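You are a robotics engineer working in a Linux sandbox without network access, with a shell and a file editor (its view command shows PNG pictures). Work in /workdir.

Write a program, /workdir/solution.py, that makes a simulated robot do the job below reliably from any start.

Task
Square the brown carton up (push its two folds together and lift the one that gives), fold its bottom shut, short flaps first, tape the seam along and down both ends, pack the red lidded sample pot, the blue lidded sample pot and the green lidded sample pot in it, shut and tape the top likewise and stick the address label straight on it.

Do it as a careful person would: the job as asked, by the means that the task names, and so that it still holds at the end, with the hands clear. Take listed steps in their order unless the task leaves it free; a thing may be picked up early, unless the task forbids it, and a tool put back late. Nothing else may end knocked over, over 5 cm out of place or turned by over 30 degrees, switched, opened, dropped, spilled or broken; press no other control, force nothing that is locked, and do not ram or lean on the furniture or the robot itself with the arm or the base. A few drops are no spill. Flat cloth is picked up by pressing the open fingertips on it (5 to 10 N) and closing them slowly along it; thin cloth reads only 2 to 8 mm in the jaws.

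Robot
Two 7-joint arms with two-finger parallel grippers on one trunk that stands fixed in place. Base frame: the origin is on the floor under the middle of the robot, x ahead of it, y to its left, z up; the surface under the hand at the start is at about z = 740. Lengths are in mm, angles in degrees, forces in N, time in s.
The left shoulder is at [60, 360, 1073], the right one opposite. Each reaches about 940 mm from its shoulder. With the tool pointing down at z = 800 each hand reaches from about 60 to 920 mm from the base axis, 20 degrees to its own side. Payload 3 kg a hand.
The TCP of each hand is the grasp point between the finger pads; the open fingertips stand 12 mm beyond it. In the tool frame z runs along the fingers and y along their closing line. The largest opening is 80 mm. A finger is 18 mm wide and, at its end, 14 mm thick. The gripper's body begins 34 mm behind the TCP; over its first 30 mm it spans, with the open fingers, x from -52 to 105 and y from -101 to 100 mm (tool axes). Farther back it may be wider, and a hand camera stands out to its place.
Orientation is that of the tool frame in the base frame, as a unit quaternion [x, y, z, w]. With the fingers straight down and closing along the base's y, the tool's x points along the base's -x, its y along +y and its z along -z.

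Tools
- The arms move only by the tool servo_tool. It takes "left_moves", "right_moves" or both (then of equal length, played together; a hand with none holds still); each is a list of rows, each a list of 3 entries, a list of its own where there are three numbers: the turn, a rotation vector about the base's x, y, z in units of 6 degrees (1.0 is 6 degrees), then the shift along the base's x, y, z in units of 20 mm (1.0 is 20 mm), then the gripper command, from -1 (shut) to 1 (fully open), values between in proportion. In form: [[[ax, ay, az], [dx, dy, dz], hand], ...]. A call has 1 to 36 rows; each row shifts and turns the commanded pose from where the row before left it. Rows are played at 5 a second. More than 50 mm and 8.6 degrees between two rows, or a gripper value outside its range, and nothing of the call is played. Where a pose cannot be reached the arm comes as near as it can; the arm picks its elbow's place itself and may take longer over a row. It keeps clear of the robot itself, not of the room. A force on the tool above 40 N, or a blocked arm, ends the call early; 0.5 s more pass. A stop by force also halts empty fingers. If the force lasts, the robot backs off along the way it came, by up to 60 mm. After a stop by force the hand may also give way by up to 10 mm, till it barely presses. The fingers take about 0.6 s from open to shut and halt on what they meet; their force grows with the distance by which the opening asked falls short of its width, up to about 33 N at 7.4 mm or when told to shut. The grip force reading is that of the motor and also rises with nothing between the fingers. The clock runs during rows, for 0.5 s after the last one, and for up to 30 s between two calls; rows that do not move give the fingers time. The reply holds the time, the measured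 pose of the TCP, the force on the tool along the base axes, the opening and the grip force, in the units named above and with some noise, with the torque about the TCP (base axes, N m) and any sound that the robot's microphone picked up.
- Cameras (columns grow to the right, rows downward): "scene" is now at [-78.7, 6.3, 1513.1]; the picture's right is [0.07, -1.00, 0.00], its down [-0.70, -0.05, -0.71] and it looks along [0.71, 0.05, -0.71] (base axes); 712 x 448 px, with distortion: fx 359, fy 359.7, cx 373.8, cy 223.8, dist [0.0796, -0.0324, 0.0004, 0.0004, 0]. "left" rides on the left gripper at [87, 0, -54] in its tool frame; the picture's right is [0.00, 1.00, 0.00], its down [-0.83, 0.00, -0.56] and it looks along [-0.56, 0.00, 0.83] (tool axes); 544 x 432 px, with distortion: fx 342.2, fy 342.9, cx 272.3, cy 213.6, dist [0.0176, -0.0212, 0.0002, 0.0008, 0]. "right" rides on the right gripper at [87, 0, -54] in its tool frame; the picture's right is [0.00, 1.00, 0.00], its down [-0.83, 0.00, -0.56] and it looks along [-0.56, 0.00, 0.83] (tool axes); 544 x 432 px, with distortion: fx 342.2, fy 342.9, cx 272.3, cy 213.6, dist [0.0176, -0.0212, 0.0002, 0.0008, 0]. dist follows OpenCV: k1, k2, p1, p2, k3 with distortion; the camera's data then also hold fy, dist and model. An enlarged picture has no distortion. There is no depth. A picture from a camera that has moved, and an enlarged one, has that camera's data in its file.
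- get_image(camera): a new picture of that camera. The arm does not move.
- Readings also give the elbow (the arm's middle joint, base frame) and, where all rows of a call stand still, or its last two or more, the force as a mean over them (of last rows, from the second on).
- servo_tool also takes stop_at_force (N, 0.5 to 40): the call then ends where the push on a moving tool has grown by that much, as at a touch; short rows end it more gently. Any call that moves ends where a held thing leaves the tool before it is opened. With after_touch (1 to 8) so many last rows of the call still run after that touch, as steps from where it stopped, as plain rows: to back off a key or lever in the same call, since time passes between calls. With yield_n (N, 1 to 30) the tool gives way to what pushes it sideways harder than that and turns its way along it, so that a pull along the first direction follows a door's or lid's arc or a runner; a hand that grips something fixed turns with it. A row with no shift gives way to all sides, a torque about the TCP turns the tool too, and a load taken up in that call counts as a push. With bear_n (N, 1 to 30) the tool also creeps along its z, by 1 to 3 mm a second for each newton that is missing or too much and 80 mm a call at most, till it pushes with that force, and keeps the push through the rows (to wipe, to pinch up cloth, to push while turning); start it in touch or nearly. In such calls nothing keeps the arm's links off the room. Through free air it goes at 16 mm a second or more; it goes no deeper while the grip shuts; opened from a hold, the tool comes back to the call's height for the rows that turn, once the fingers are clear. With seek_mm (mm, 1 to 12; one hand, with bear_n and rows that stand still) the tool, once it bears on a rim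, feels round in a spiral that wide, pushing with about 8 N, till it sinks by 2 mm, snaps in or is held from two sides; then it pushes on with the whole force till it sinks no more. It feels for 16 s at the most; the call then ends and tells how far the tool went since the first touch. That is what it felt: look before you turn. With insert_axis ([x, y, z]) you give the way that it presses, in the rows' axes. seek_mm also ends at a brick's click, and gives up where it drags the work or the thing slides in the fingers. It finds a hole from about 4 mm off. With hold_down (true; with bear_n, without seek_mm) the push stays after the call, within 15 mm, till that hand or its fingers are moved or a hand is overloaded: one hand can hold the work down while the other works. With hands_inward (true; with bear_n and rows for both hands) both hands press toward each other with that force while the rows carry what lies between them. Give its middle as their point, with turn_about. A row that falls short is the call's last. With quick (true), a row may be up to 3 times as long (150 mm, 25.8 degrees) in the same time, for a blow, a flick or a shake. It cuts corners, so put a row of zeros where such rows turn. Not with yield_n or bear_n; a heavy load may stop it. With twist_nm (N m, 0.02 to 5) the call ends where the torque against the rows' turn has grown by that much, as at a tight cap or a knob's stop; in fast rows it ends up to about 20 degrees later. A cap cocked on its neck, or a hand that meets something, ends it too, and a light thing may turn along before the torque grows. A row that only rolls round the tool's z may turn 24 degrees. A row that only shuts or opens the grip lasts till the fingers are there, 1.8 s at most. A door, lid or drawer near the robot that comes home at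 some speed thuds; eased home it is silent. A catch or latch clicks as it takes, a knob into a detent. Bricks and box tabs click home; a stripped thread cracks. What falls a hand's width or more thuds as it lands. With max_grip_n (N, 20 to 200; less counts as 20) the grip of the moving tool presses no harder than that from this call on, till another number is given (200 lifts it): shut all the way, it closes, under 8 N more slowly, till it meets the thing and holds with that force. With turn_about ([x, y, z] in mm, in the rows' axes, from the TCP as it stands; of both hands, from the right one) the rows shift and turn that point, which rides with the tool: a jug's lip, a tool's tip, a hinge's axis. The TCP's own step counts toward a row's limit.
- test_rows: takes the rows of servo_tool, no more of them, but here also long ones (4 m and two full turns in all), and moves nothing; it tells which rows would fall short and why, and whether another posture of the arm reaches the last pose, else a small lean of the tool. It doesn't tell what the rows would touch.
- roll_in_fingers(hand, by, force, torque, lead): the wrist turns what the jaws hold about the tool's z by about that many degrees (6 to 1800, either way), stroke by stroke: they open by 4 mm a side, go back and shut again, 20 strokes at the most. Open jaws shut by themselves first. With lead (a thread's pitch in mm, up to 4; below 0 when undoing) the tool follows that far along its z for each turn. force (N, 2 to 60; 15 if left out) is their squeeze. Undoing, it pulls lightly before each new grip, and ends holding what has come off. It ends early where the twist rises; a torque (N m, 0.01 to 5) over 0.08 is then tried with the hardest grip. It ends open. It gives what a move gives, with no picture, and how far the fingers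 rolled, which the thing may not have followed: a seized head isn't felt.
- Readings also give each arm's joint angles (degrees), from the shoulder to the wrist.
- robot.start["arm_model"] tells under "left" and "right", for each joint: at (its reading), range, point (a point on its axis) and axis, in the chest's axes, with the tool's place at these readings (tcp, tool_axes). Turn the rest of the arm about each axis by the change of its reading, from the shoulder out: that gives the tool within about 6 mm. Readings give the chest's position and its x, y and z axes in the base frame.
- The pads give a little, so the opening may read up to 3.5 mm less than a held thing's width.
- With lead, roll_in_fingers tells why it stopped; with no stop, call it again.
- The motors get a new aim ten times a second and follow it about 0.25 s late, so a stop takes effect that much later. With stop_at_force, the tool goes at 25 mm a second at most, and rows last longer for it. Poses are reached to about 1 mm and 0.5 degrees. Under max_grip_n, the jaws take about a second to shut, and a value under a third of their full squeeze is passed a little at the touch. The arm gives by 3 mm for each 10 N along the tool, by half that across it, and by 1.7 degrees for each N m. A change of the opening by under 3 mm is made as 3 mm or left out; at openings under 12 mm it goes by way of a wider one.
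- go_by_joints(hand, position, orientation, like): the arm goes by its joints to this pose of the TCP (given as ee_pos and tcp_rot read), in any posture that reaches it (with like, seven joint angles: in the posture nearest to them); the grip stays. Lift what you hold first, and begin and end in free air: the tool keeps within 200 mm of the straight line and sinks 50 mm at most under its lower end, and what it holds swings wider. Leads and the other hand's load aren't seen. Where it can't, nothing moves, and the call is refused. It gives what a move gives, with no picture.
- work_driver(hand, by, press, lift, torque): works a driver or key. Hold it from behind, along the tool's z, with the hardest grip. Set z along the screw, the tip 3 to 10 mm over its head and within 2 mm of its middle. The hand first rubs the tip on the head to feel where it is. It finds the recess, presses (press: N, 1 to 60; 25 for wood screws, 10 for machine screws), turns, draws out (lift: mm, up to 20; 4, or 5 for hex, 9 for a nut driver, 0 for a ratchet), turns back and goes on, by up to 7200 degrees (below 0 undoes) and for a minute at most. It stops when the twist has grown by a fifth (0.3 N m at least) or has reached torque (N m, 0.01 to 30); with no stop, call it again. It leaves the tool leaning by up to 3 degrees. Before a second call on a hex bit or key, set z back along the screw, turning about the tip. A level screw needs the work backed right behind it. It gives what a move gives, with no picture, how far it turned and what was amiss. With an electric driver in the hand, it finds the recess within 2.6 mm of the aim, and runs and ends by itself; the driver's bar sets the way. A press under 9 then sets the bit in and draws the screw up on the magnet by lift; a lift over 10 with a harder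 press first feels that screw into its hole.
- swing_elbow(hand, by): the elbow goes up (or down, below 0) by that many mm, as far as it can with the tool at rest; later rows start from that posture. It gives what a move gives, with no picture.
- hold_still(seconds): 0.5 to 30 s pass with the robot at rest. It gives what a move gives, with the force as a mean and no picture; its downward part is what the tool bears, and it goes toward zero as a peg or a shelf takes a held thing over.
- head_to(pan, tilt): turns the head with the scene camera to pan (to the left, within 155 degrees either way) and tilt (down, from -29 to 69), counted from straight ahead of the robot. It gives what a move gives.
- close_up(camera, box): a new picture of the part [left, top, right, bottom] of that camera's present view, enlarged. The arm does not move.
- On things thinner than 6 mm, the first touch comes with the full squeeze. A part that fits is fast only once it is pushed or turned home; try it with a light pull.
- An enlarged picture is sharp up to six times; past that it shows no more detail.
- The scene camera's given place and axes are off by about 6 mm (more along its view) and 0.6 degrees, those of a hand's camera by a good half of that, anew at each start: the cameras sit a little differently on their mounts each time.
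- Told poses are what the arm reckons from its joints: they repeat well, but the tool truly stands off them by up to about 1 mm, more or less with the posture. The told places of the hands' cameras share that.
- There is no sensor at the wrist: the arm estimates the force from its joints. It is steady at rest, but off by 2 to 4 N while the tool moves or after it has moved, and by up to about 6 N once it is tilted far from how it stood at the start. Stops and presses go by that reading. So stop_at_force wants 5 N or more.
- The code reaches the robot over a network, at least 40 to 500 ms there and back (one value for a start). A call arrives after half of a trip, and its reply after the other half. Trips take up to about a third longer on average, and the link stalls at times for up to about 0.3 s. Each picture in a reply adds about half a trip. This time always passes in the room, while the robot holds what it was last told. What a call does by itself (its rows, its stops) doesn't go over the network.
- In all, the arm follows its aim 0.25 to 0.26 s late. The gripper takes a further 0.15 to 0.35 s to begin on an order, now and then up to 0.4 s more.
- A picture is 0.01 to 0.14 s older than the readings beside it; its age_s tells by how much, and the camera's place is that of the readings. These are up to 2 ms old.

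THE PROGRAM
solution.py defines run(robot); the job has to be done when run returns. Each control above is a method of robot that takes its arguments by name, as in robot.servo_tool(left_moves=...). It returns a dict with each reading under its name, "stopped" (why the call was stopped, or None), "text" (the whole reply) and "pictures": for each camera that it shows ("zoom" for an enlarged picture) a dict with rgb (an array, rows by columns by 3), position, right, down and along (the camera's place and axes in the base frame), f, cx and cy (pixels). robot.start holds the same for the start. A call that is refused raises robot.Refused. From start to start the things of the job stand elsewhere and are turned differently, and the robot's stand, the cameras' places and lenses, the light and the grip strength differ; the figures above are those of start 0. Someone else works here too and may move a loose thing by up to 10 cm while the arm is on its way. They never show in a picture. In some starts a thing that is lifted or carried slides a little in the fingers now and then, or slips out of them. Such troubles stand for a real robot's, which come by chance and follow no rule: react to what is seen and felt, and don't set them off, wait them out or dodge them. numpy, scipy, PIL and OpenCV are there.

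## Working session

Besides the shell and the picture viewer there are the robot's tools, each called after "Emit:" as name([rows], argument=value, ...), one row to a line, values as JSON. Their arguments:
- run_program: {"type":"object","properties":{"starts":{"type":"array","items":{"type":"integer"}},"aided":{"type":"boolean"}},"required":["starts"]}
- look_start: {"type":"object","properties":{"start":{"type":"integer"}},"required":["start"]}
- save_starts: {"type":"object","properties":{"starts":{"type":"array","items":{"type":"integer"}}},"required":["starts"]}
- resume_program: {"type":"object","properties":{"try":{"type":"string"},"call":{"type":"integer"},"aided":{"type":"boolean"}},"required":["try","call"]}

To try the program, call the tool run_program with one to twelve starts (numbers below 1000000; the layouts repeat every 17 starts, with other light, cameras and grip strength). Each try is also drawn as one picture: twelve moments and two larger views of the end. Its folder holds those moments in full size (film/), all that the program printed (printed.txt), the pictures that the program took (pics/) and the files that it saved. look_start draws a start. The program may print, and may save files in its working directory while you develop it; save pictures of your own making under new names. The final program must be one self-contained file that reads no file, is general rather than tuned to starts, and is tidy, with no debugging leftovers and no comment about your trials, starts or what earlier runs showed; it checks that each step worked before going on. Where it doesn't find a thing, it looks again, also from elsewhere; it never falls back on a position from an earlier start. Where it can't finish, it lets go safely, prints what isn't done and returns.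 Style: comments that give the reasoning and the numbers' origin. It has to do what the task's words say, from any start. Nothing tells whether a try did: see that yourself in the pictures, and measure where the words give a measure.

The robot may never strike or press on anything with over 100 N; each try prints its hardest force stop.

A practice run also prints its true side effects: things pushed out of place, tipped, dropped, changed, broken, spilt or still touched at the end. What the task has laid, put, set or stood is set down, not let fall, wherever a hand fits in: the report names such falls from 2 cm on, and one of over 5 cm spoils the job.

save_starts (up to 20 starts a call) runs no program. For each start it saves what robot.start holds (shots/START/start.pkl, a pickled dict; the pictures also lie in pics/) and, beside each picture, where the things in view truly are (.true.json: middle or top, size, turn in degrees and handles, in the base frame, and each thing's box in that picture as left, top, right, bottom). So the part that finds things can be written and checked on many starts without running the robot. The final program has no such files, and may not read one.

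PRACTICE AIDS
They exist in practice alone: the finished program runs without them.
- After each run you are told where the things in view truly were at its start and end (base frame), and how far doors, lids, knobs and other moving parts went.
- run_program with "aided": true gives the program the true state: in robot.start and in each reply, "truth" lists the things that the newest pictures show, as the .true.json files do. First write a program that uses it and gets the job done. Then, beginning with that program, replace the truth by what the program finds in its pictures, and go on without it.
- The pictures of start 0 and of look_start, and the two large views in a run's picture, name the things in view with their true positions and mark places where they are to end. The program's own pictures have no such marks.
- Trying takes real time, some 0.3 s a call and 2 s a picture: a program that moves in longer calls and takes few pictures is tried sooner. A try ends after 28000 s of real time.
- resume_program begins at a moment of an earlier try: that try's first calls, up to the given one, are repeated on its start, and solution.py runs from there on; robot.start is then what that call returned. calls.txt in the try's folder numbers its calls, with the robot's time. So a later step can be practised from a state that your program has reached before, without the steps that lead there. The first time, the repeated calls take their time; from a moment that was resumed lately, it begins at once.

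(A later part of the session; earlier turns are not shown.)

```bash
cd /workdir && cat src/b_eyes.py && cat src/c_job.py
```

```text
@dataclass
class Carton:
    """Where the carton is and how it is folded."""
    rests_on: str        # 'side' (a long wall), 'flaps' (bottom up), 'end' (a short wall) or 'bottom'
    x: float             # middle of the face that it rests on
    y: float
    yaw: float           # heading of its length; on end, of its axis
    shear: float = 90.0  # angle between its long and short walls, 2 when flat
    flaps: tuple = (0.0, 0.0, 0.0, 0.0)   # upper flaps at +x, -x, +y, -y: 0 upright, 90 shut


class Eyes:
    def __init__(self, robot):
        self.robot = robot


# --------------------------------------------------------------------------------------------- job

PARK = {'left': Pose(vec(560, 380, 1080), DOWN), 'right': Pose(vec(560, -330, 1080), DOWN)}
STATION_X = 605.0
SQUARING_X = 575.0
CREASE_Z = {'flaps': TABLE + FLAP + 2 * LONG_CREASE, 'bottom': TABLE + 1 + 2 * LONG_CREASE}
POT_SLOTS = {'red': (42, -38, -17.5, -22, 20), 'blue': (51, 17, 33, -20.5, 16), 'green': (-48, 0, -28, 17, 19)}


def view_pose(target, heading, tilt, distance):
    """The pose whose camera looks at the target along a heading, tilt degrees off the vertical."""
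    R = rot(Z, heading) @ rot(Y, 27 - tilt) @ DOWN
    return Pose(target - R @ (CAMERA_AT + distance * vec(-sind(27), 0, cosd(27))), R, 80.0)


class Job:
    def __init__(self, robot):
        self.arms, self.eyes = Arms(robot), Eyes(robot)
        self.carton = self.label = self.board_edge = self.gun = self.station = None

    def plan(self):
        return [('find the things', self.survey),
                ('slide the carton clear', self.slide_flat),
                ('square the carton', self.push_folds),
                ('set the folds', self.overfold),
                ('stand the carton bottom up', self.stand_up),
                ('fold the short bottom flaps', self.crease_short_flaps),
                ('turn the carton', self.turn_lengthwise),
                ('fold the long bottom flaps', self.close_bottom),
                ('tape the bottom', self.tape),
                ('turn the carton over', self.turn_over),
                ('open the top flaps', self.splay),
                ('pack the pots', self.pack),
                ('fold the short top flaps', self.fold_short_flaps),
                ('fold the long top flaps', self.close_top),
                ('tape the top', self.tape),
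                ('stick the label', self.stick_label)]

    # ---- getting about and looking

    def park(self, *hands):
        """Takes hands up and out to their own sides, and only there turns them back."""
        arms, hands = self.arms, hands or tuple(SIDE)
        paths = {}
        for hand in hands:
            p = arms.aim[hand].p
            up = vec(min(p[0], 720), p[1] + 30 * SIDE[hand], max(p[2], 1050))
            out = vec(PARK[hand].p[0], (up[1] + PARK[hand].p[1]) / 2, max(up[2], 1080))
            paths[hand] = [Pose(up), Pose(out), PARK[hand]]
        arms.move(**paths)
        for hand in hands:
            if abs(arms.read[hand + '_joint angles'][2]) > 30:
                arms.call('swing_elbow', hand=hand, by=300)
            print('   park', hand, arms.place(hand) - arms.aim[hand].p, turn_of(arms.attitude(hand) @ DOWN.T), np.round(arms.read[hand + '_joint angles']).astype(int))
            if np.linalg.norm(arms.place(hand) - arms.aim[hand].p) > 2.5:
                arms.adopt(hand)

    def look(self, guess, hands=tuple(SIDE)):
        """Finds the carton from both sides, starting from a guess."""
        if guess.rests_on == 'side':
            along = (LENGTH + WIDTH * cosd(guess.shear)) / 2 - 100
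            target = Frame((guess.x, guess.y, TABLE), guess.yaw).point(along, 0, WIDTH * sind(guess.shear) / 2)
        else:
            target = vec(guess.x, guess.y, CREASE_Z.get(guess.rests_on, 900) - 20)
        self.arms.move(**{hand: view_pose(target, -55 * SIDE[hand], 40, 410) for hand in hands})
        self.carton = self.eyes.carton(guess, hands, target)
        return self.carton

    def lying_frame(self):
        return Frame((self.carton.x, self.carton.y, TABLE), self.carton.yaw)

    def top_frame(self):
        """Level with the upper long creases, x ahead and y to the left along the carton's sides."""
        carton = self.carton
        return Frame((carton.x, carton.y, CREASE_Z[carton.rests_on]), nearest(carton.yaw, 0, 90))

    def survey(self):
        arms, eyes = self.arms, self.eyes
        self.park()
        self.carton, self.label, self.board_edge, pots, self.gun = eyes.overview()
        middle = self.lying_frame().point(70, 0, 8)
        for heading, tilt, distance in ((0, 27, 330), (50, 40, 420), (95, 35, 380)):
            arms.move(**{hand: view_pose(middle + side * (150 if heading == 0 else 0) * Y, -heading * side, tilt, distance)
                         for hand, side in SIDE.items()})
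            eyes.collect(tuple(SIDE), middle)
        self.station = vec(STATION_X, self.board_edge + 190)
        self.look(self.carton)

    # ---- squaring

    def slide_flat(self):
        arms, start = self.arms, self.carton
        goal = replace(start, x=SQUARING_X, y=self.board_edge + 29 + FLAT_RIGHT, yaw=-90.0)

        def press(side, part, height):
            x, y, yaw = (a + (b - a) * part for a, b in
                         ((start.x, goal.x), (start.y, goal.y), (start.yaw, goal.yaw)))
            along = -60 if side > 0 else 200
            return Frame((x, y, TABLE), yaw).tips((along, 0, height + (side < 0)), down(side * X), 0)

        arms.both(press, [(0, 200), (0, 25)])
        arms.both(press, [(0, 4)], step=5)
        arms.both(press, [(1, 4)], step=8, turn=2)
        arms.both(press, [(1, 40), (1, 250)])
        self.look(goal)

    def push_folds(self):
        arms, frame = self.arms, self.lying_frame()
        near, gap, top, firm = -28, 16, 84, 33.0

        def slide(angle):
            return np.interp(angle, [20, 55, top], [0, 36, 50])

        def squeeze(angle):
            return np.interp(angle, [2, 6, 11, 20, 30], [depth, depth, 9, 4, 2])

        def left(angle, off=0.0, up=0.0):
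            lean = np.interp(angle, [45, top], [0, 28])
            z = 0.5 + 2 * FINGER * sind(lean)
            x = FLAT_LEFT + squeeze(angle) + slide(angle) - CARD * sind(angle)
            x += z / np.tan(np.radians(max(angle, 40))) * (angle > 30)
            return frame.tips((x - off, near, z + up), rot(Y, -lean) @ down(-X), gap, x=-FINGER)

        def right(angle, off=0.0, up=0.0):
            x = FLAT_RIGHT - squeeze(angle) + slide(angle) + WIDTH * (cosd(angle) - 1) + CARD * sind(angle)
            z = 1.2 + WIDTH * (sind(angle) - sind(2))
            return frame.tips((x + off, near, z + up), down(-X), gap, x=FINGER)

        def push():
            return (arms.force('right') - arms.force('left')) @ frame.R[:, 0] / 2

        def sweep(angles):
            arms.move(left=[left(a) for a in angles], right=[right(a) for a in angles])

        depth = -4.0
        arms.move(left=[left(2, 0, 250), left(2, 0, 20)], right=[right(2, 0, 250), right(2, 0, 20)])
        arms.move(left=left(2), right=right(2), step=5)
        free, depth = push(), 10.0
        for _ in range(3):
            arms.move(left=left(2), right=right(2), step=3)
            missing = firm - (push() - free)
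            print('   push', depth, push(), free)
            if missing < 1.5:
                break
            depth += min(missing / 2.4, 6)
        sweep(np.r_[steps(2, 11, 0.7)[1:], steps(11, 32, 3)[1:]])
        print('   push at 32', push())
        if push() - free > 13:
            raise Failed('the carton stayed flat')
        sweep(steps(32, top, 3)[1:])
        arms.move(right=[right(a, slide(top) - slide(a) + (top - a) * 0.15) for a in steps(top - 4, 34, 4)])
        arms.move(left=left(top, 2, 15), right=right(34, 50, 25), step=10)
        arms.move(left=left(top, 2, 250), right=right(34, 50, 180))
        self.look(replace(self.carton, y=self.carton.y - 46, shear=33.0))

    def overfold(self):
        arms, frame, rest = self.arms, self.lying_frame(), self.carton.shear
        top = 136

        def slide(angle):
            return np.interp(angle, [rest, 66], [0, 70]) - LENGTH / 2

        def backstop(angle, off=0.0, up=0.0):
            lean = np.interp(angle, [40, 72], [0, 30])
            z = 4 + 2 * FINGER * sind(lean)
            x = slide(angle) + (z - CARD) / np.tan(np.radians(angle)) - CARD / sind(angle) + 1.5
            x -= off + 1.4 * max(0, angle - 83)
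            return frame.tips((x, -28, z + up), rot(Y, -lean) @ down(-X), 16, x=-FINGER)

        def corner(angle, press, off=0.0):
            tilt = np.degrees(np.arcsin((CARD + 25 * sind(angle) + CARD * cosd(angle)) / 80))
            x = LENGTH + WIDTH * cosd(angle) + CARD * sind(angle)
            z = CARD + WIDTH * sind(angle) - CARD * cosd(angle)
            x -= min(25 * cosd(angle), 25 * sind(angle) * np.tan(np.radians(tilt))) + 4
            z -= 25 * sind(angle) + press
            return frame.tips((x + slide(angle) + off, 0, z), rot(Y, tilt) @ down(-Y), 80, y=-40)

        def press(angle):
            return np.interp(angle, [72, 84, 100, 125], [-4, 13, 11, 2])

        arms.move(left=backstop(rest, 12, 250), right=corner(rest, -150, 12))
        arms.move(left=backstop(rest, 12, 40), right=corner(rest, -40, 12))
        arms.move(left=backstop(rest, 12), right=corner(rest, -3, 12), step=12)
        angles = np.r_[steps(rest, 70, 3), steps(72, 96, 2)]
        arms.move(left=[backstop(a) for a in angles], right=[corner(a, press(a)) for a in angles])
        arms.move(left=[backstop(96, 25, 10), backstop(96, 50, 260)], step=20)
        arms.move(right=[corner(a, press(a)) for a in steps(96, top, 2.4)])
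        arms.move(right=[corner(a, 0) for a in steps(top, 90, 3.5)])
        arms.move(right=corner(90, -30, 15), step=8)
        arms.move(right=corner(90, -130, 80))
        self.look(replace(self.carton, y=self.carton.y - 64, shear=78.0))

    # ---- turning the carton about

    def tumble(self, start, yaw, goal, half, offset, pitch, lift, sag=0.0):
        """Clamps the carton between both hands and sets it down a quarter turn forward."""
        arms = self.arms

        def clamp(side, part, out, up=0.0, across=0.0):
            centre = start + (goal - start) * part
            centre[2] = np.interp(part, [0, .15, .4, .7, 1], [start[2], start[2] + 50, lift, lift, goal[2] + 25])
            pitched = rot(Y, np.interp(part, [.08, .92], [0, 90]))
            at = pitched @ vec(offset[0], 0, offset[1]) + vec(0, side * (half + out) + across, up)
            R = pitched @ rot(Y, pitch) @ leaning(side, 50, -side * Y)
            return Frame(centre, yaw * (1 - part)).tips(at, R, 50, x=FINGER)

        arms.both(clamp, [(0, 70, 170, sag), (0, 35, 60, sag)])
        arms.both(clamp, [(0, 15, 0, sag)], step=20)
        arms.both(clamp, [(0, -4)], step=4)
        arms.both(clamp, [(part, -4) for part in steps(0, 1, 1 / 24)[1:]])
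        arms.both(clamp, [(1, -4, -25), (1, 10, -25)], step=5)
        arms.both(clamp, [(1, 20, 40), (1, 70, 160)])

    def stand_up(self):
        carton = self.carton
        start = vec(carton.x, carton.y, TABLE + WIDTH / 2 + CARD)
        goal = vec(*self.station, TABLE + FLAP + LONG_CREASE)
        self.tumble(start, carton.yaw + 90, goal, LENGTH / 2 + CARD, (0, 20), -45, 905,
                    sag=-90 / np.tan(np.radians(carton.shear)))
        self.look(Carton('flaps', *self.station, 90.0))

    def turn_over(self):
        carton, half = self.carton, WIDTH / 2 + CARD
        on_end = vec(self.station[0] + 45, self.station[1], TABLE + LENGTH / 2 + CARD)
        self.tumble(vec(carton.x, carton.y, CREASE_Z['flaps'] - LONG_CREASE), carton.yaw, on_end,
                    half, (0, 0), -45, 925)
        carton = self.look(Carton('end', *on_end[:2], 0.0))
        upright = vec(*self.station, CREASE_Z['bottom'] - LONG_CREASE + 1)
        self.tumble(vec(carton.x, carton.y, on_end[2]), carton.yaw, upright, half, (-30, 35), -55, 925)
        self.look(Carton('bottom', *self.station, 0.0))

    def turn_lengthwise(self):
        arms, start = self.arms, self.top_frame()
        yaw = nearest(self.carton.yaw, 0, 90)
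        goal = vec(*self.station, start.origin[2])

        def hold(part, gap, up=0.0):
            frame = Frame(start.origin + (goal - start.origin) * part, yaw + (90 - yaw) * part)
            return frame.tips((-HALF_W, 0, 45 + up), down(Y), gap)

        self.park('left')
        arms.move(right=[hold(0, 40, 110), hold(0, 40, 40)])
        arms.move(right=hold(0, 40), step=15)
        arms.move(right=Pose(gap=0))
        arms.move(right=[hold(part, 0) for part in steps(0, 1, 0.05)])
        arms.move(right=Pose(gap=40))
        arms.move(right=hold(1, 40, 90), step=20)
        self.look(Carton('flaps', *self.station, 0.0, flaps=(90, 90, 0, 0)))

    # ---- flaps

    def crease_short_flaps(self):
        arms, frame = self.arms, self.top_frame()
        crease = SHORT_CREASE - LONG_CREASE

        def pose(side, inward, z):
            return frame.tips((-8, side * (HALF_L - inward), crease + z), DOWN, 80)

        arms.move(**{hand: pose(side, -110, 140) for hand, side in SIDE.items()})
        arms.both(pose, [(-75, 45)])
        arms.both(pose, [(41 * sind(a) - 55, 41 * cosd(a) + 1) for a in steps(0, 88, 8)])
        arms.both(pose, [(-14, -22), (-24, -41), (-38, -42)], step=5)
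        arms.both(pose, [(-24, -41), (-14, -22), (-16, 10), (-25, 95)], step=12)
        arms.both(pose, [(-70, 150)])
        self.look(replace(self.carton, flaps=(90, 90, 0, 0)))

    @staticmethod
    def long_flap(frame, side, angle, along=0.0, off=0.0, up=0.0):
        """The pose that holds a long flap at an angle, pushing on its outer face."""
        lean = np.interp(angle, [-25, 20, 70], [0, 40, 50])
        on_edge = np.interp(angle, [-20, 0], [1, 0])
        reach = np.interp(angle, [-20, 0, 20, 90], [FLAP, 54, 52, 48])
        y = HALF_W - reach * sind(angle) + CARD / 2 * cosd(angle)
        z = reach * cosd(angle) + CARD / 2 * sind(angle) - 15 * on_edge
        corner = np.interp(angle - lean, [-15, 15], [-FINGER, FINGER])
        return frame.tips((along, side * (y + off), z + up), leaning(side, lean, side * Y), 50, x=corner)

    def hold_seam(self, frame):
        """The left hand takes over both long flaps at the near end, while the right one holds its own down."""
        arms = self.arms

        def pose(y, z, gap):
            return frame.tips((-70, y, z + CARD / 2), rot(Y, -30) @ DOWN, gap, x=FINGER)

        arms.move(left=[self.long_flap(frame, 1, a) for a in (70, 50, 30)] + [self.long_flap(frame, 1, 20, 0, 40, 50)])
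        arms.move(left=[shifted(pose(190, 130, 80), vec(30, 0, 0)), pose(35, 110, 80)])
        arms.move(left=pose(35, 58, 80), step=20)
        arms.move(left=[pose(5, 38, 80), pose(0, 22, 60), pose(0, 5, 50), pose(0, -8, 50)], step=6)
        arms.move(right=self.long_flap(frame, -1, 90, 62, 40, 60), step=15)
        arms.nudge('right', vec(-30, -80, 80))

    def close_bottom(self):
        arms, frame = self.arms, self.top_frame()

        def pose(side, angle, off=0.0, up=0.0):
            return self.long_flap(frame, side, angle, 0 if side > 0 else 30, off, up)

        arms.both(pose, [(0, 70, 130), (0, 30, 20)])
        arms.both(pose, [(0, 15)], step=15)
        arms.both(pose, steps(0, 90, 5))
        arms.move(right=[self.long_flap(frame, -1, 90, 62, 0, 0), self.long_flap(frame, -1, 90, 62, 0, -5)], step=8)
        self.hold_seam(frame)
        self.look(replace(self.carton, flaps=(90, 90, 90, 90)), ('right',))

    def splay(self):
        arms, frame = self.arms, self.top_frame()

        def long(side, angle, off=0.0, up=0.0):
            y = HALF_W + 52 * sind(angle) - CARD / 2 * cosd(angle)
            z = 52 * cosd(angle) + CARD / 2 * sind(angle)
            corner = np.interp(angle, [125, 155], [-FINGER, FINGER])
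            return frame.tips((0, side * (y + off), z + up), leaning(side, 50, -side * Y), 50, x=corner)

        arms.both(long, [(0, 60, 110), (0, 20, 70), (0, -18, 30)])
        arms.both(long, [(0, -20, 0)], step=10)
        arms.both(long, steps(0, 126, 6))
        arms.both(long, list(steps(120, 40, 10)) + [(30, 30, 50)])

        def short(side, length, z):
            return self.end_pose(frame, side, length, z + FINGER * sind(20), 44, 20)

        crease = SHORT_CREASE - LONG_CREASE
        arms.both(short, [(93, 150), (93, 85)])
        arms.both(short, [(93, 36)], step=12)
        arms.both(short, [(HALF_L + 38 * sind(a) - CARD / 2 * cosd(a), crease + 38 * cosd(a) + CARD / 2 * sind(a))
                          for a in steps(0, 90, 9)])
        arms.both(short, [(139, -16)], step=5)
        arms.both(short, [(139, 0), (130, 35), (115, 130)], step=15)
        self.park()
        self.look(replace(self.carton, flaps=(-54, -54, -64, -64)))

    @staticmethod
    def end_pose(frame, side, length, z, gap, lean):
        """The left hand at the far end or the right one at the near end, its inner pad at that length."""
        return frame.tips((side * (length + gap / 2), 0, z), leaning(side, lean, -side * Y), gap)

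    def fold_short_flaps(self):
        arms, frame = self.arms, self.top_frame()
        crease, start = SHORT_CREASE - LONG_CREASE, min(self.carton.flaps[:2])

        def pose(side, length, z, lean=12):
            gap = np.clip(2 * (102 - length), 0, 80)
            return self.end_pose(frame, side, length + THICK, z + FINGER * sind(lean), gap, lean)

        def rim(side, angle, off=0.0, up=0.0):
            return pose(side, HALF_L - FLAP * sind(angle) + 3 + off, crease + FLAP * cosd(angle) - 15 + up,
                        np.interp(angle, [-50, 0], [28, 15]))

        arms.move(**{hand: shifted(rim(side, start, -20, 130), side * 130 * Y) for hand, side in SIDE.items()})
        arms.both(rim, [(start, -10, 90), (start, 8, 35)])
        arms.both(rim, [(start, 8)], step=15)
        arms.both(rim, steps(start, 0, 5))
        arms.both(pose, [(HALF_L - 40 * sind(a), crease + np.interp(a, [0, 45], [54, 40]) * cosd(a) + 1)
                         for a in steps(0, 88, 6)])
        arms.both(pose, [(62, crease - 27)], step=5)
        arms.both(pose, [(62, 10), (62, 110)], step=12)
        self.park()
        self.look(replace(self.carton, flaps=(55, 55) + tuple(self.carton.flaps[2:])))

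    def close_top(self):
        arms, frame = self.arms, self.top_frame()
        left_start, right_start = self.carton.flaps[2:]

        def keep(z, y=-48):
            return frame.tips((0, y, z + SHORT_CREASE - LONG_CREASE + CARD / 2), leaning(-1, 12, -Y), 80, x=FINGER)

        def flap(side, angle, off=0.0, up=0.0):
            return self.long_flap(frame, side, angle, -30 if side > 0 else 62, off, up)

        arms.move(left=flap(1, left_start, 50, 190), right=keep(200, -130))
        arms.move(left=flap(1, left_start, 10, 40), right=keep(60))
        arms.move(left=flap(1, left_start, 10), right=keep(-4), step=6)
        arms.move(left=[flap(1, a) for a in steps(left_start, 90, 5)] + [flap(1, 90, 0, -6)])
        arms.move(right=[keep(30, -58), keep(90, -110), flap(-1, right_start, 10, 60), flap(-1, right_start, 10)], step=20)
        arms.move(right=[flap(-1, a) for a in steps(right_start, 90, 5)] + [flap(-1, 90, 0, -5)])
        self.hold_seam(frame)
        self.look(replace(self.carton, flaps=(90, 90, 90, 90)), ('right',))

    # ---- tape

    def tape(self):
        arms, frame = self.arms, self.top_frame()
        grip_at = 58.0
        roller = vec(234.8 - grip_at, -33.1, 2.5)
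        self.park('right')
        for _ in range(2):
            rest = Frame((*self.gun[:2], HANDLE_Z - 2), self.gun[2])
            grip = Pose(rest.point(grip_at, 0, 0), rest.R @ DOWN)
            arms.move(right=Pose(grip.p + 130 * Z, grip.R, 60))
            self.gun = self.eyes.gun(self.gun)
        arms.move(right=grip, step=15)
        arms.move(right=Pose(gap=0))
        arms.move(right=shifted(grip, 170 * Z), step=20)

        def pose(x, z, lean):
            G = frame.R @ rot(-Y, lean) @ np.column_stack([-Z, X, -Y])
            return Pose(frame.point(x, 0, z + CARD / 2) - G @ roller, G @ DOWN)

        def roll(*points, step=5):
            arms.move(right=[pose(*point) for point in points], step=step, turn=4)
            self.log_roller(frame, roller, points[-1])

        above = pose(115, 40, -10)
        arms.move(right=[Pose(vec(650, grip.p[1] + 60, above.p[2])), shifted(above, -130 * Y), above])
        roll((126, 10, -15), (126, -55, -15), step=20)
        roll((118, -55, -15))
        roll((110, -55, -15), step=3)
        roll((110, -35, -15))
        roll((110, -8, -15))
        roll((110, 2, -15), (108, 8, -15), (102, 12, -15), (95, 11, -15))
        roll((85, 9.5, -15), (30, 9.5, -10))
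        self.hold_side(frame)
        roll((-50, 9.5, 0), (-90, 9.5, 0), (-100, 11, 0))
        roll((-112, 13, 0), (-122, 6, 20), (-124, -10, 50))
        roll((-113, -12, 52))
        roll((-110, -30, 52))
        roll((-109, -62, 52))
        roll((-130, -55, 35), (-150, -10, 20), (-140, 50, 0), step=10)
        arms.move(left=[shifted(arms.aim['left'], vec(0, 20, 40))], step=15)
        self.park('left')
        arms.move(right=[shifted(arms.aim['right'], vec(60, -130, 0)), shifted(grip, 250 * Z), shifted(grip, 30 * Z)])
        arms.move(right=shifted(grip, -5 * Z), step=4, stop_at_force=6, may_stop=True)
        arms.move(right=Pose(gap=60))
        arms.move(right=shifted(grip, 150 * Z), step=20)
        self.park('right')
        self.look(self.carton)

    def log_roller(self, *arguments):
        pass

    def hold_side(self, frame):
        arms = self.arms

        def pose(off, z):
            return frame.tips((0, 52 + off, z + CARD / 2), leaning(1, 45, Y), 80, x=FINGER)

        start = arms.aim['left']
        arms.move(left=shifted(start, 40 * Z), step=10)
        arms.move(left=[shifted(start, vec(0, 160, 80)), pose(70, 50), pose(0, 12)])
        arms.move(left=pose(0, -8), step=6)

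    # ---- pots

    def pack(self):
        self.park('left')
        for colour in POT_SLOTS:
            self.pack_pot(colour)
        self.park('right')
        self.look(self.carton)

    def pack_pot(self, colour):
        arms, frame = self.arms, self.top_frame()
        x, y, heading, tilt, lean = POT_SLOTS[colour]
        depth, drop = 11, 7
        R = leaning(1, lean, -Y)
        place = self.eyes.pots()[colour]
        for _ in range(2):
            grip = Pose(vec(*place, POT_TOP - depth + TIP), R, 58)
            arms.move(right=[shifted(grip, 220 * Z), shifted(grip, 110 * Z)][_:])
            place = self.eyes.pot(colour, place)
        arms.move(right=shifted(grip, 30 * Z))
        arms.move(right=grip, step=10)
        arms.move(right=Pose(gap=0))
        arms.move(right=Pose(vec(*place, 980)), step=25)
        tilted = rot(Z, heading) @ rot(Y, tilt)
        base = vec(x, y, drop + POT_RADIUS * abs(sind(tilt))) + rot(Z, heading) @ X * np.sign(tilt) * POT_RADIUS * (1 - cosd(tilt))
        at = frame.point(*(base + tilted @ Z * (POT_HEIGHT + TIP - depth))) + Z * (TABLE + 7.5 - frame.origin[2])
        arms.move(right=Pose(vec(*at[:2], 980), frame.R @ tilted @ R))
        arms.move(right=Pose(at + 25 * Z), step=20)
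        arms.move(right=Pose(at), step=5)
        arms.move(right=Pose(gap=60))
        arms.move(right=Pose(vec(*at[:2], 990)), step=20)

    # ---- label

    def stick_label(self):
        self.park()


def run(robot):
    job = Job(robot)
    for name, step in job.plan():
        step()
```

```bash
cd /workdir && cat src/dev.py && head -60 runs/051_start0/printed.txt
```

```text
# ======================= development harness =======================
import pickle, os, json, traceback, time as _time
np.set_printoptions(precision=1, suppress=True, linewidth=200)
CFG = json.load(open('/workdir/cfg.json'))
class Proxy:
    def __init__(s, robot, n):
        s.r, s.n, s.start, s.T, s.shots, s.Refused = robot, n, robot.start, {}, [], robot.Refused
    def __getattr__(s, name):
        if name.startswith('__'): raise AttributeError(name)
        f = getattr(s.r, name)
        def call(**k):
            n = int(CFG.get('trace', 0)); keys = [a for a in k if a.endswith('_moves')]
            if not n or name != 'servo_tool': return call1(**k)
            line = [x.lineno for x in traceback.extract_stack() if x.name not in ('move', 'both', 'call', 'nudge', 'roll')][-1]
            if not CFG.get('l0', 0) <= line <= CFG.get('l1', 1e9): return call1(**k)
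            for i in range(0, len(k[keys[0]]), n):
                r = call1(**{a: (v[i:i + n] if a in keys else v) for a, v in k.items()})
                ang = ''
                if CFG.get('pics'):
                    s.T = {}; s.close_up(camera='scene', box=[280, 130, 520, 280])
                    ang = ' '.join('%s=%.0f' % (''.join(w[0] for w in a.split()), x['now']) for a, x in sorted(s.T.items()) if 'now' in x and (abs(x['now']) > 2.5) and a != 'back wall') + ' ' + str([s.T.get('brown carton', {}).get(a) for a in ('centre', 'yaw', 'tilt')])
                print('    @%d.%d' % (line, i + n), *['%s%s F%s' % (h[0], np.round(r[h + '_ee_pos']).astype(int), np.round(r[h + '_force']).astype(int)) for h in SIDE], ang)
                if r['stopped'] or 'short by' in r['text']: break
            return r
        def call1(**k):
            r = f(**k); s.n += 1
            if r.get('stopped'): print('   STOP', s.n, r['stopped'][:110])
            if 'short by' in r['text']: print('   SHORT', s.n, [l[-120:] for l in r['text'].split('\n') if 'short by' in l], r['left_joint angles'], r['right_joint angles'])
            if r.get('truth'):
                t = r['truth']; t = t['things'] if isinstance(t, dict) else t
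                s.T.update({x['name'].replace('brown carton ', ''): x for x in t})
            for cam in r.get('pictures') or {}: s.shots.append('%03d_%s' % (s.n, cam))
            if 'left_force' in r:
                for h in SIDE: s.fmax[h] = max(s.fmax[h], np.linalg.norm(r[h + '_force']))
            return r
        return call
def true_carton(T, guess):
    c = T['brown carton']
    if guess.rests_on == 'side':
        w = T.get('left wall') or T.get('right wall')
        yaw = c['yaw']
        if 'left wall' in T and 'right wall' in T:
            d = vec(*T['right wall']['centre']) - T['left wall']['centre']; yaw = np.degrees(np.arctan2(d[1], d[0]))
        return Carton('side', c['centre'][0], c['centre'][1], yaw, w['now'] if w else 180 - T['back wall']['now'])
    def pairs(a, b):
        out = [(vec(*T[a + ' %s flap' % e]['pivot']), vec(*T[b + ' %s flap' % e]['pivot'])) for e in ('top', 'bottom') if a + ' %s flap' % e in T and b + ' %s flap' % e in T]
        wa = 'brown carton' if a == 'front' else a + ' wall'
        if wa in T and b + ' wall' in T: out.append((vec(*T[wa]['centre']), vec(*T[b + ' wall']['centre'])))
        return np.array(out).reshape(-1, 2, 3)
    L, W = pairs('left', 'right'), pairs('front', 'back')
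    if guess.rests_on == 'end':
        m = (vec(*c['centre']) + T['back wall']['centre']) / 2 if 'back wall' in T else (vec(*T['left wall']['centre']) + T['right wall']['centre']) / 2
        ax = [T[k]['axis'] for k in T if k.startswith(('left ', 'right ')) and 'flap' in k][0]
        return Carton('end', m[0], m[1], nearest(np.degrees(np.arctan2(ax[1], ax[0])) - 90, 0, 180))
    m = np.concatenate([L, W]).mean((0, 1))
    ang = lambda d: np.degrees(np.arctan2(d[1], d[0]))
    yaw = nearest(ang((L[:, 1] - L[:, 0]).mean(0)), guess.yaw, 180)
    shear = nearest(ang((W[:, 1] - W[:, 0]).mean(0)) - yaw, 90, 180) if len(W) else 90.
    fl = list(guess.flaps); R = rot(Z, yaw)
    for k, t in T.items():
        if 'flap' in k and t['pivot'][2] > 830:
            d = R.T @ (vec(*t['pivot']) - m)
            fl[(0 if d[0] > 0 else 1) if abs(d[0]) > abs(d[1]) else (2 if d[1] > 0 else 3)] = t['now']
    return Carton(guess.rests_on, m[0], m[1], yaw, shear, tuple(fl))
def show(c): return '%s (%.1f %.1f) yaw %.1f sh %.1f fl %s' % (c.rests_on, c.x, c.y, c.yaw, c.shear, np.round(c.flaps))
LOOKS = []
class TruthEyes(Eyes):
    def grab(s, kind, hands, target=None, size=230, **extra):
        r = s.robot; r.T = {}; r.shots = []
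        for h in hands: r.get_image(camera=h)
        if target is not None:
            pic = r.get_image(camera='scene')['pictures']['scene']
            d = target - pic['position']; z = d @ pic['along']
            c = vec(pic['cx'] + pic['f'] * (d @ pic['right']) / z, pic['cy'] + pic['f'] * (d @ pic['down']) / z); w = size * pic['f'] / z
            r.close_up(camera='scene', box=[int(c[0] - w), int(c[1] - w * .75), int(c[0] + w), int(c[1] + w * .75)])
        LOOKS.append(dict(kind=kind, stage=STAGE[0], shots=r.shots, T=r.T, **extra)); pickle.dump(LOOKS, open('looks.pkl', 'wb'))
        return r.T
    def overview(s):
        T = s.grab('overview', tuple(SIDE), vec(690, 0, 760), 480)
        l, b, g = T['address label'], T['sample board'], T['red tape gun']
        edge = b['centre'][1] + 115 / cosd(b['yaw'] + 90) + (570 - b['centre'][0]) * np.tan(np.radians(b['yaw'] + 90))
        return true_carton(T, Carton('side', 0, 0, 0)), vec(*l['centre'][:2], l['yaw'] + 90), edge, s._pots(T), vec(*g['handles'][0][:2], g['yaw'])
    def _pots(s, T): return {c: vec(*T[c + ' lidded sample pot']['centre'][:2]) for c in POT_SLOTS if c + ' lidded sample pot' in T}
    def collect(s, hands, target): s.grab('collect', hands)
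    def carton(s, guess, hands, target):
        T = s.grab('carton', hands, target, guess=guess.__dict__); c = true_carton(T, guess); LOOKS[-1]['true'] = c.__dict__; pickle.dump(LOOKS, open('looks.pkl', 'wb'))
        print('   carton', show(c), 'tilt', T['brown carton']['tilt']); return c
    def gun(s, guess):
        g = s.grab('gun', ('right',))['red tape gun']; d = vec(*g['centre']) - g['handles'][0]
        return vec(*g['handles'][0][:2], g['yaw'])
    def pots(s): return s._pots(s.grab('pots', (), vec(680, -200, 770)))
    def pot(s, colour, guess): return s._pots(s.grab('pot', ('right',), colour=colour))[colour]
STAGE = ['']
def log_roller(job, frame, roller, point):
    a = job.arms; r = frame.R.T @ (a.place('right') + a.attitude('right') @ DOWN.T @ roller - frame.origin) - vec(0, 0, CARD / 2)
    print('   roll', point, r, 'F', frame.R.T @ a.force('right'), 'g', a.gap('right'), 'L', a.force('left'), a.sounds, np.round(a.read['right_joint angles']).astype(int) if CFG.get('joints') else ''); a.sounds = []
Job.log_roller = log_roller
def run(robot):
    st = pickle.load(open(CFG['state'], 'rb')) if CFG.get('state') else None
    p = Proxy(robot, st['n'] if st else 0); p.fmax = {h: 0 for h in SIDE}
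    if st and 'left_ee_pos' not in p.start: p.start = st['read']
    job = Job(p)
    if CFG.get('truth'): job.eyes = TruthEyes(p)
    if st:
        job.arms.aim = {h: Pose(*v) for h, v in st['aim'].items()}
        job.__dict__.update(st['job']); job.carton = Carton(**job.carton); job.eyes.__dict__.update(st['eyes'])
    for i, (name, step) in enumerate(job.plan()):
        if st and i < st['i']: continue
        if i >= CFG.get('stop', 99): break
        if i:
            d = {k: v for k, v in job.__dict__.items() if k not in ('arms', 'eyes')}; d['carton'] = job.carton.__dict__
            pickle.dump(dict(i=i, n=p.n, job=d, aim={h: tuple(v) for h, v in job.arms.aim.items()}, read={k: v for k, v in job.arms.read.items() if k not in ('pictures', 'truth')},
                             eyes={k: v for k, v in job.eyes.__dict__.items() if k != 'robot'}), open('state%02d.pkl' % i, 'wb'))
        STAGE[0] = name; p.fmax = {h: 0 for h in SIDE}
        print('%d %s [call %d t%.0f]' % (i, name, p.n, job.arms.read.get('time', 0)))
        try: step()
        except Exception as e:
            print('FAILED', traceback.format_exc(limit=-3)[-700:] if not isinstance(e, Failed) else (e, [f.lineno for f in traceback.extract_tb(e.__traceback__)][1:]))
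            p.get_image(camera='scene'); p.close_up(camera='scene', box=[280, 110, 520, 290]); return
        print('   fmax %.0f %.0f' % tuple(p.fmax.values()), job.arms.sounds or ''); job.arms.sounds = []
3 set the folds [call 42 t74]
    @398.3 l[549 108 757] F[1 3 0] r[ 579 -166  845] F[-2 -1 -1] lw=44 rw=44 [[577.0, -3.0, 742.0], -90.0, 0]
    @398.6 l[550  87 758] F[ 1  3 -2] r[ 579 -171  860] F[-2 -2  2] lw=54 rw=54 [[578.0, -26.0, 743.0], -90.0, 1]
    @398.9 l[550  67 760] F[-1  3  1] r[ 580 -173  871] F[-1 -1 -1] lw=60 rw=60 [[578.0, -45.0, 743.0], -89.0, 1]
    @398.12 l[550  50 761] F[-2  4  1] r[ 579 -171  880] F[-2 -2  0] lw=70 rw=70 [[578.0, -63.0, 744.0], -89.0, 1]
    @398.15 l[550  52 761] F[-1  3 -1] r[ 579 -157  883] F[-2 -2  0] lw=77 rw=77 [[578.0, -63.0, 743.0], -89.0, 1]
    @398.18 l[550  53 760] F[-1  4 -3] r[ 580 -146  883] F[-5 -7 12] lw=83 rw=83 [[579.0, -63.0, 742.0], -89.0, 0]
    @398.21 l[551  60 761] F[ 2  4 -2] r[ 581 -136  884] F[-6 -9 23] lw=88 rw=88 [[579.0, -62.0, 742.0], -89.0, 0]
    @398.24 l[550  69 760] F[-2  6 -3] r[ 581 -122  884] F[-4 -6 19] lw=94 rw=94 [[579.0, -62.0, 742.0], -89.0, 0]
    @398.27 l[550  75 760] F[ 0  5 -4] r[ 580 -114  883] F[-2 -6 18] lw=99 rw=99 [[579.0, -62.0, 742.0], -89.0, 0]
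    @399.3 l[550 100 789] F[ 0  0 -2] r[ 580 -111  882] F[-2  1 15] lw=100 rw=100 [[579.0, -62.0, 742.0], -89.0, 0]
    @399.6 l[550 106 848] F[-1  0 -2] r[ 580 -111  882] F[-2  1 15] lw=100 rw=100 [[580.0, -62.0, 742.0], -89.0, 0]
    @399.9 l[550 111 905] F[-1  1 -1] r[ 580 -111  882] F[-2  0 14] lw=100 rw=100 [[580.0, -62.0, 742.0], -89.0, 0]
    @399.12 l[550 117 962] F[-1  0 -2] r[ 580 -111  882] F[-2  0 13] lw=100 rw=100 [[580.0, -62.0, 742.0], -89.0, 0]
    @399.15 l[ 550  122 1020] F[-1  1 -3] r[ 580 -111  882] F[-2  0 12] lw=100 rw=100 [[580.0, -62.0, 742.0], -89.0, 0]
    @400.3 l[ 550  122 1020] F[ 0  1 -3] r[ 580 -101  880] F[ 0 -1 10] lw=105 rw=105 [[580.0, -62.0, 742.0], -89.0, 0]
    @400.6 l[ 550  122 1020] F[-1  0 -3] r[580 -87 875] F[-1  0  1] lw=112 rw=112 [[579.0, -62.0, 742.0], -89.0, 0]
    @400.9 l[ 550  122 1020] F[-1  0 -3] r[579 -74 870] F[-1 -1  2] lw=118 rw=118 [[579.0, -60.0, 742.0], -89.0, 0]
    @400.12 l[ 550  123 1020] F[-1  1 -2] r[579 -61 866] F[-1  1  3] lw=122 rw=122 [[579.0, -55.0, 742.0], -89.0, 0]
    @400.15 l[ 550  123 1020] F[-1  3 -1] r[579 -48 858] F[-1  0  1] lw=128 rw=128 [[580.0, -53.0, 742.0], -89.0, 0]
    @400.18 l[ 550  123 1020] F[-1  2 -2] r[579 -37 849] F[-2  0  4] lw=135 rw=135 [[580.0, -53.0, 742.0], -89.0, 0]
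    @401.3 l[ 550  123 1020] F[-1  1 -2] r[579 -48 859] F[-4  3  0] lw=128 rw=128 [[580.0, -53.0, 742.0], -89.0, 0]
    @401.6 l[ 550  123 1020] F[ 0  1 -2] r[579 -66 871] F[-2  0  1] lw=118 rw=118 [[579.0, -52.0, 742.0], -89.0, 0]
    @401.9 l[ 550  123 1020] F[ 0  2 -2] r[579 -85 880] F[-3 -1  1] lw=107 rw=107 [[579.0, -50.0, 742.0], -89.0, 0]
    @401.12 l[ 550  123 1020] F[ 0  1 -1] r[ 579 -104  885] F[0 1 1] lw=97 rw=97 [[579.0, -49.0, 742.0], -90.0, 0]
    @401.15 l[ 550  123 1020] F[-1  1 -2] r[ 580 -124  886] F[-1 -2  0] lw=87 rw=87 [[579.0, -49.0, 742.0], -90.0, 0]
    @402.3 l[ 550  123 1020] F[-1  1 -2] r[ 580 -134  904] F[ 0 -1  0] lw=87 rw=87 [[578.0, -49.0, 742.0], -90.0, 0]
    @402.6 l[ 550  123 1020] F[-1  2 -2] r[ 579 -139  916] F[-2 -1  0] lw=87 rw=87 [[578.0, -49.0, 742.0], -90.0, 0]
   carton side (578.0 -49.0) yaw -89.7 sh 86.6 fl [0. 0. 0. 0.] tilt 0
   fmax 7 26 
```

```bash
cd /workdir && python3 - <<'P'
s=open('src/c_job.py').read()
s=s.replace("return np.interp(angle, [72, 84, 100, 125], [-4, 13, 11, 2])","return np.interp(angle, [72, 86, 100, 125], [-4, 8, 10, 3])")
open('src/c_job.py','w').write(s)
P
./mk truth from 50 3
```

```text
resume 050_start0 call 42
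```

Emit:
resume_program(try="050_start0", call=42, aided=true)

```text
start 0: the program ran to its end; ended at 689 s after 264 calls; force stops 0; side effects: none; picture: runs/052_start0/film.png
truly, at the start (base frame, mm): brown carton middle [676.0, 52.0, 742.0], turned -86.0 degrees; red lidded sample pot middle [581.0, -239.0, 770.0], turned -89.0 degrees; brown carton inside top [626.0, 49.0, 813.0], turned -86.0 degrees; blue lidded sample pot middle [661.0, -238.0, 770.0], turned -89.0 degrees; green lidded sample pot middle [741.0, -236.0, 770.0], turned -89.0 degrees; address label middle [678.0, 265.0, 823.0], turned -79.0 degrees; brown carton left bottom flap middle [587.0, 77.0, 748.0], turned to 0.0 degrees (shut 90.0, open 0.0); brown carton front bottom flap middle [585.0, 46.0, 742.0], turned to 0.0 degrees (shut 90.0, open 0.0); brown carton left wall middle [674.0, 82.0, 748.0], turned to 2.0 degrees (shut 90.0, open 0.0); red tape gun middle [701.0, -362.0, 777.0], turned 1.0 degrees; label feeder middle [711.0, 271.0, 785.0], turned -79.0 degrees; sample board middle [708.0, -322.0, 745.0], turned -89.0 degrees; label board middle [695.0, 268.0, 744.0], turned -79.0 degrees; brown carton left top flap middle [761.0, 88.0, 748.0], turned to 0.0 degrees (shut 90.0, open 0.0); brown carton front top flap middle [767.0, 59.0, 742.0], turned to 0.0 degrees (shut 90.0, open 0.0); brown carton back bottom flap middle [594.0, -93.0, 751.0], turned to 0.0 degrees (shut 90.0, open 0.0)
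truly, at the end (base frame, mm): brown carton middle [607.0, -97.0, 797.0], turned -178.0 degrees; address label middle [678.0, 265.0, 823.0], turned -79.0 degrees; red tape gun middle [705.0, -365.0, 777.0], turned 1.0 degrees; label feeder middle [711.0, 271.0, 785.0], turned -79.0 degrees; brown carton front top flap middle [605.0, -62.0, 853.0], turned to 90.3 degrees (shut 90.0, open 0.0); sample board middle [708.0, -322.0, 744.0], turned -89.0 degrees; label board middle [695.0, 268.0, 744.0], turned -79.0 degrees; brown carton right top flap middle [541.0, -30.0, 849.0], turned to 90.0 degrees (shut 90.0, open 0.0); brown carton left top flap middle [673.0, -21.0, 849.0], turned to 90.0 degrees (shut 90.0, open 0.0); brown carton back top flap middle [608.0, 11.0, 853.0], turned to 90.3 degrees (shut 90.0, open 0.0); brown carton right wall middle [505.0, -30.0, 797.0], turned to 92.2 degrees (shut 90.0, open 0.0); brown carton front bottom flap middle [605.0, -62.0, 742.0], turned to 90.0 degrees (shut 90.0, open 0.0); brown carton back wall middle [607.0, 46.0, 797.0], turned to 87.8 degrees (shut 90.0, open 0.0); brown carton left wall middle [708.0, -21.0, 797.0], turned to 92.2 degrees (shut 90.0, open 0.0)
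truly, parts that move: brown carton left bottom flap turns from 90 (shut) to 0 (open) degrees: 0 at the start, 0 to 172 on the way, 89.7 at the end; brown carton front bottom flap turns from 90 (shut) to 0 (open) degrees: 0 at the start, -0.3 to 90.4 on the way, 90 at the end; brown carton left wall turns from 90 (shut) to 0 (open) degrees: 2 at the start, 2 to 135 on the way, 92.2 at the end; brown carton left top flap turns from 90 (shut) to 0 (open) degrees: 0 at the start, -107.2 to 133.7 on the way, 90 at the end; brown carton front top flap turns from 90 (shut) to 0 (open) degrees: 0 at the start, -125.8 to 90.3 on the way, 90.3 at the end; brown carton back bottom flap turns from 90 (shut) to 0 (open) degrees: 0 at the start, 0 to 90.4 on the way, 90 at the end; brown carton back wall turns from 90 (shut) to 0 (open) degrees: 145.4 at the start, 45 to 145.4 on the way, 87.8 at the end; brown carton right bottom flap turns from 90 (shut) to 0 (open) degrees: 0 at the start, 0 to 172 on the way, 89.7 at the end
  carton bottom (604.0 -21.2) yaw 0.8 sh 87.6 fl [-55. -58. -64. -65.] tilt 90
   fmax 2 4 
12 fold the short top flaps [call 235 t500]
   park left [1.5 0.8 1.6] [-0.2  0.  -0.2] [ 20  -9 -21 126  -3  62   0]
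   park right [ 0.5 -0.2  0.6] [-0.1  0.  -0.2] [ 14  -8 -10 127  -2  62   5]
   carton bottom (604.0 -21.5) yaw -0.8 sh 87.6 fl [ 69.  69. -64. -65.] tilt 90
   fmax 5 4 
13 fold the long top flaps [call 249 t533]
   carton bottom (606.0 -26.5) yaw 2.0 sh 88.0 fl [90. 90. 90. 90.] tilt 90
   fmax 12 8 
14 tape the top [call 265 t580]
   park right [ 1.6 -1.3  1. ] [ 0.3  0.  -0.5] [-10  -8  12 126   2  62   2]
   roll (126, -55, -15) [126.4  -0.2 -53.3] F [ 0.3  3.4 -4.4] g 21.9 L [-1.   0.5 11.7] [] 
   roll (118, -55, -15) [118.9  -0.9 -53.8] F [-0.8  1.5 -3.9] g 21.9 L [-1.1  0.7 11.8] [] 
   roll (110, -55, -15) [115.6  -0.8 -54.8] F [ 3.2  2.5 -3.2] g 21.9 L [-1.1  0.7 11.5] ['rip'] 
   roll (110, -35, -15) [115.2  -1.3 -35.5] F [ 3.2  1.7 -4.9] g 21.9 L [-0.8  0.4 11.4] ['rip'] 
   roll (110, -8, -15) [115.3  -1.6  -8.4] F [ 4.1  2.  -5.3] g 21.9 L [-1.3  1.  11.9] ['rip'] 
   roll (95, 11, -15) [95.3 -0.5 12.3] F [ 0.6  2.5 -6.3] g 21.9 L [-0.8  0.4 11.3] [] 
   roll (30, 9.5, -10) [29.4 -1.3 11.5] F [1.4 1.  0. ] g 21.9 L [-0.6  0.4 11.2] ['rip', 'rip'] 
   roll (-100, 11, 0) [-100.3   -2.6   11.9] F [ 1.4  2.3 -4. ] g 21.9 L [-1.1  2.8  8.9] ['rip', 'rip', 'rip', 'rip'] 
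   roll (-124, -10, 50) [-123.9   -1.7  -10. ] F [-0.2  1.5 -3.5] g 21.9 L [-0.8  1.5  8.1] [] 
   roll (-113, -12, 52) [-115.5   -1.1  -13.7] F [-2.6 -0.3 -4.6] g 21.9 L [-1.1  2.2  9.4] ['rip'] 
   roll (-110, -30, 52) [-114.    -0.8  -32.4] F [-6.8  3.8 -3.8] g 21.9 L [0.9 0.8 8.5] ['rip'] 
   roll (-109, -62, 52) [-113.3   -0.8  -64.5] F [-4.2  1.4 -5. ] g 21.9 L [0.8 1.1 8.2] ['rip', 'snap', 'rip'] 
   roll (-140, 50, 0) [-138.5   -2.2   51.4] F [ 2.1  3.3 -5.4] g 21.9 L [ 1.8 -0.4  7. ] ['snap'] 
   park left [ 1.2 -0.9  2.7] [-0.5 -0.1 -0.2] [-125   15  126  126  -13   63    8]
   STOP 296 stopped in row 9 (right hand): the force on the tool changed by as much as was asked; the commanded pose now l
   park right [ 0.  -0.1 -0.4] [-0.2  0.3 -0.3] [-20  -9  23 126   4  62   1]
   carton bottom (606.8 -25.5) yaw 2.5 sh 87.5 fl [90. 90. 90. 90.] tilt 90
   fmax 12 9 
15 stick the label [call 304 t682]
   park left [ 0.   1.1 -0.5] [-0.1 -0.1  0. ] [-147   10  146  127   -6   62    2]
   park right [0.  0.9 0.1] [ 0.3  0.1 -0.2] [-19  -9  22 127   4  62   1]
   fmax 1 2
```

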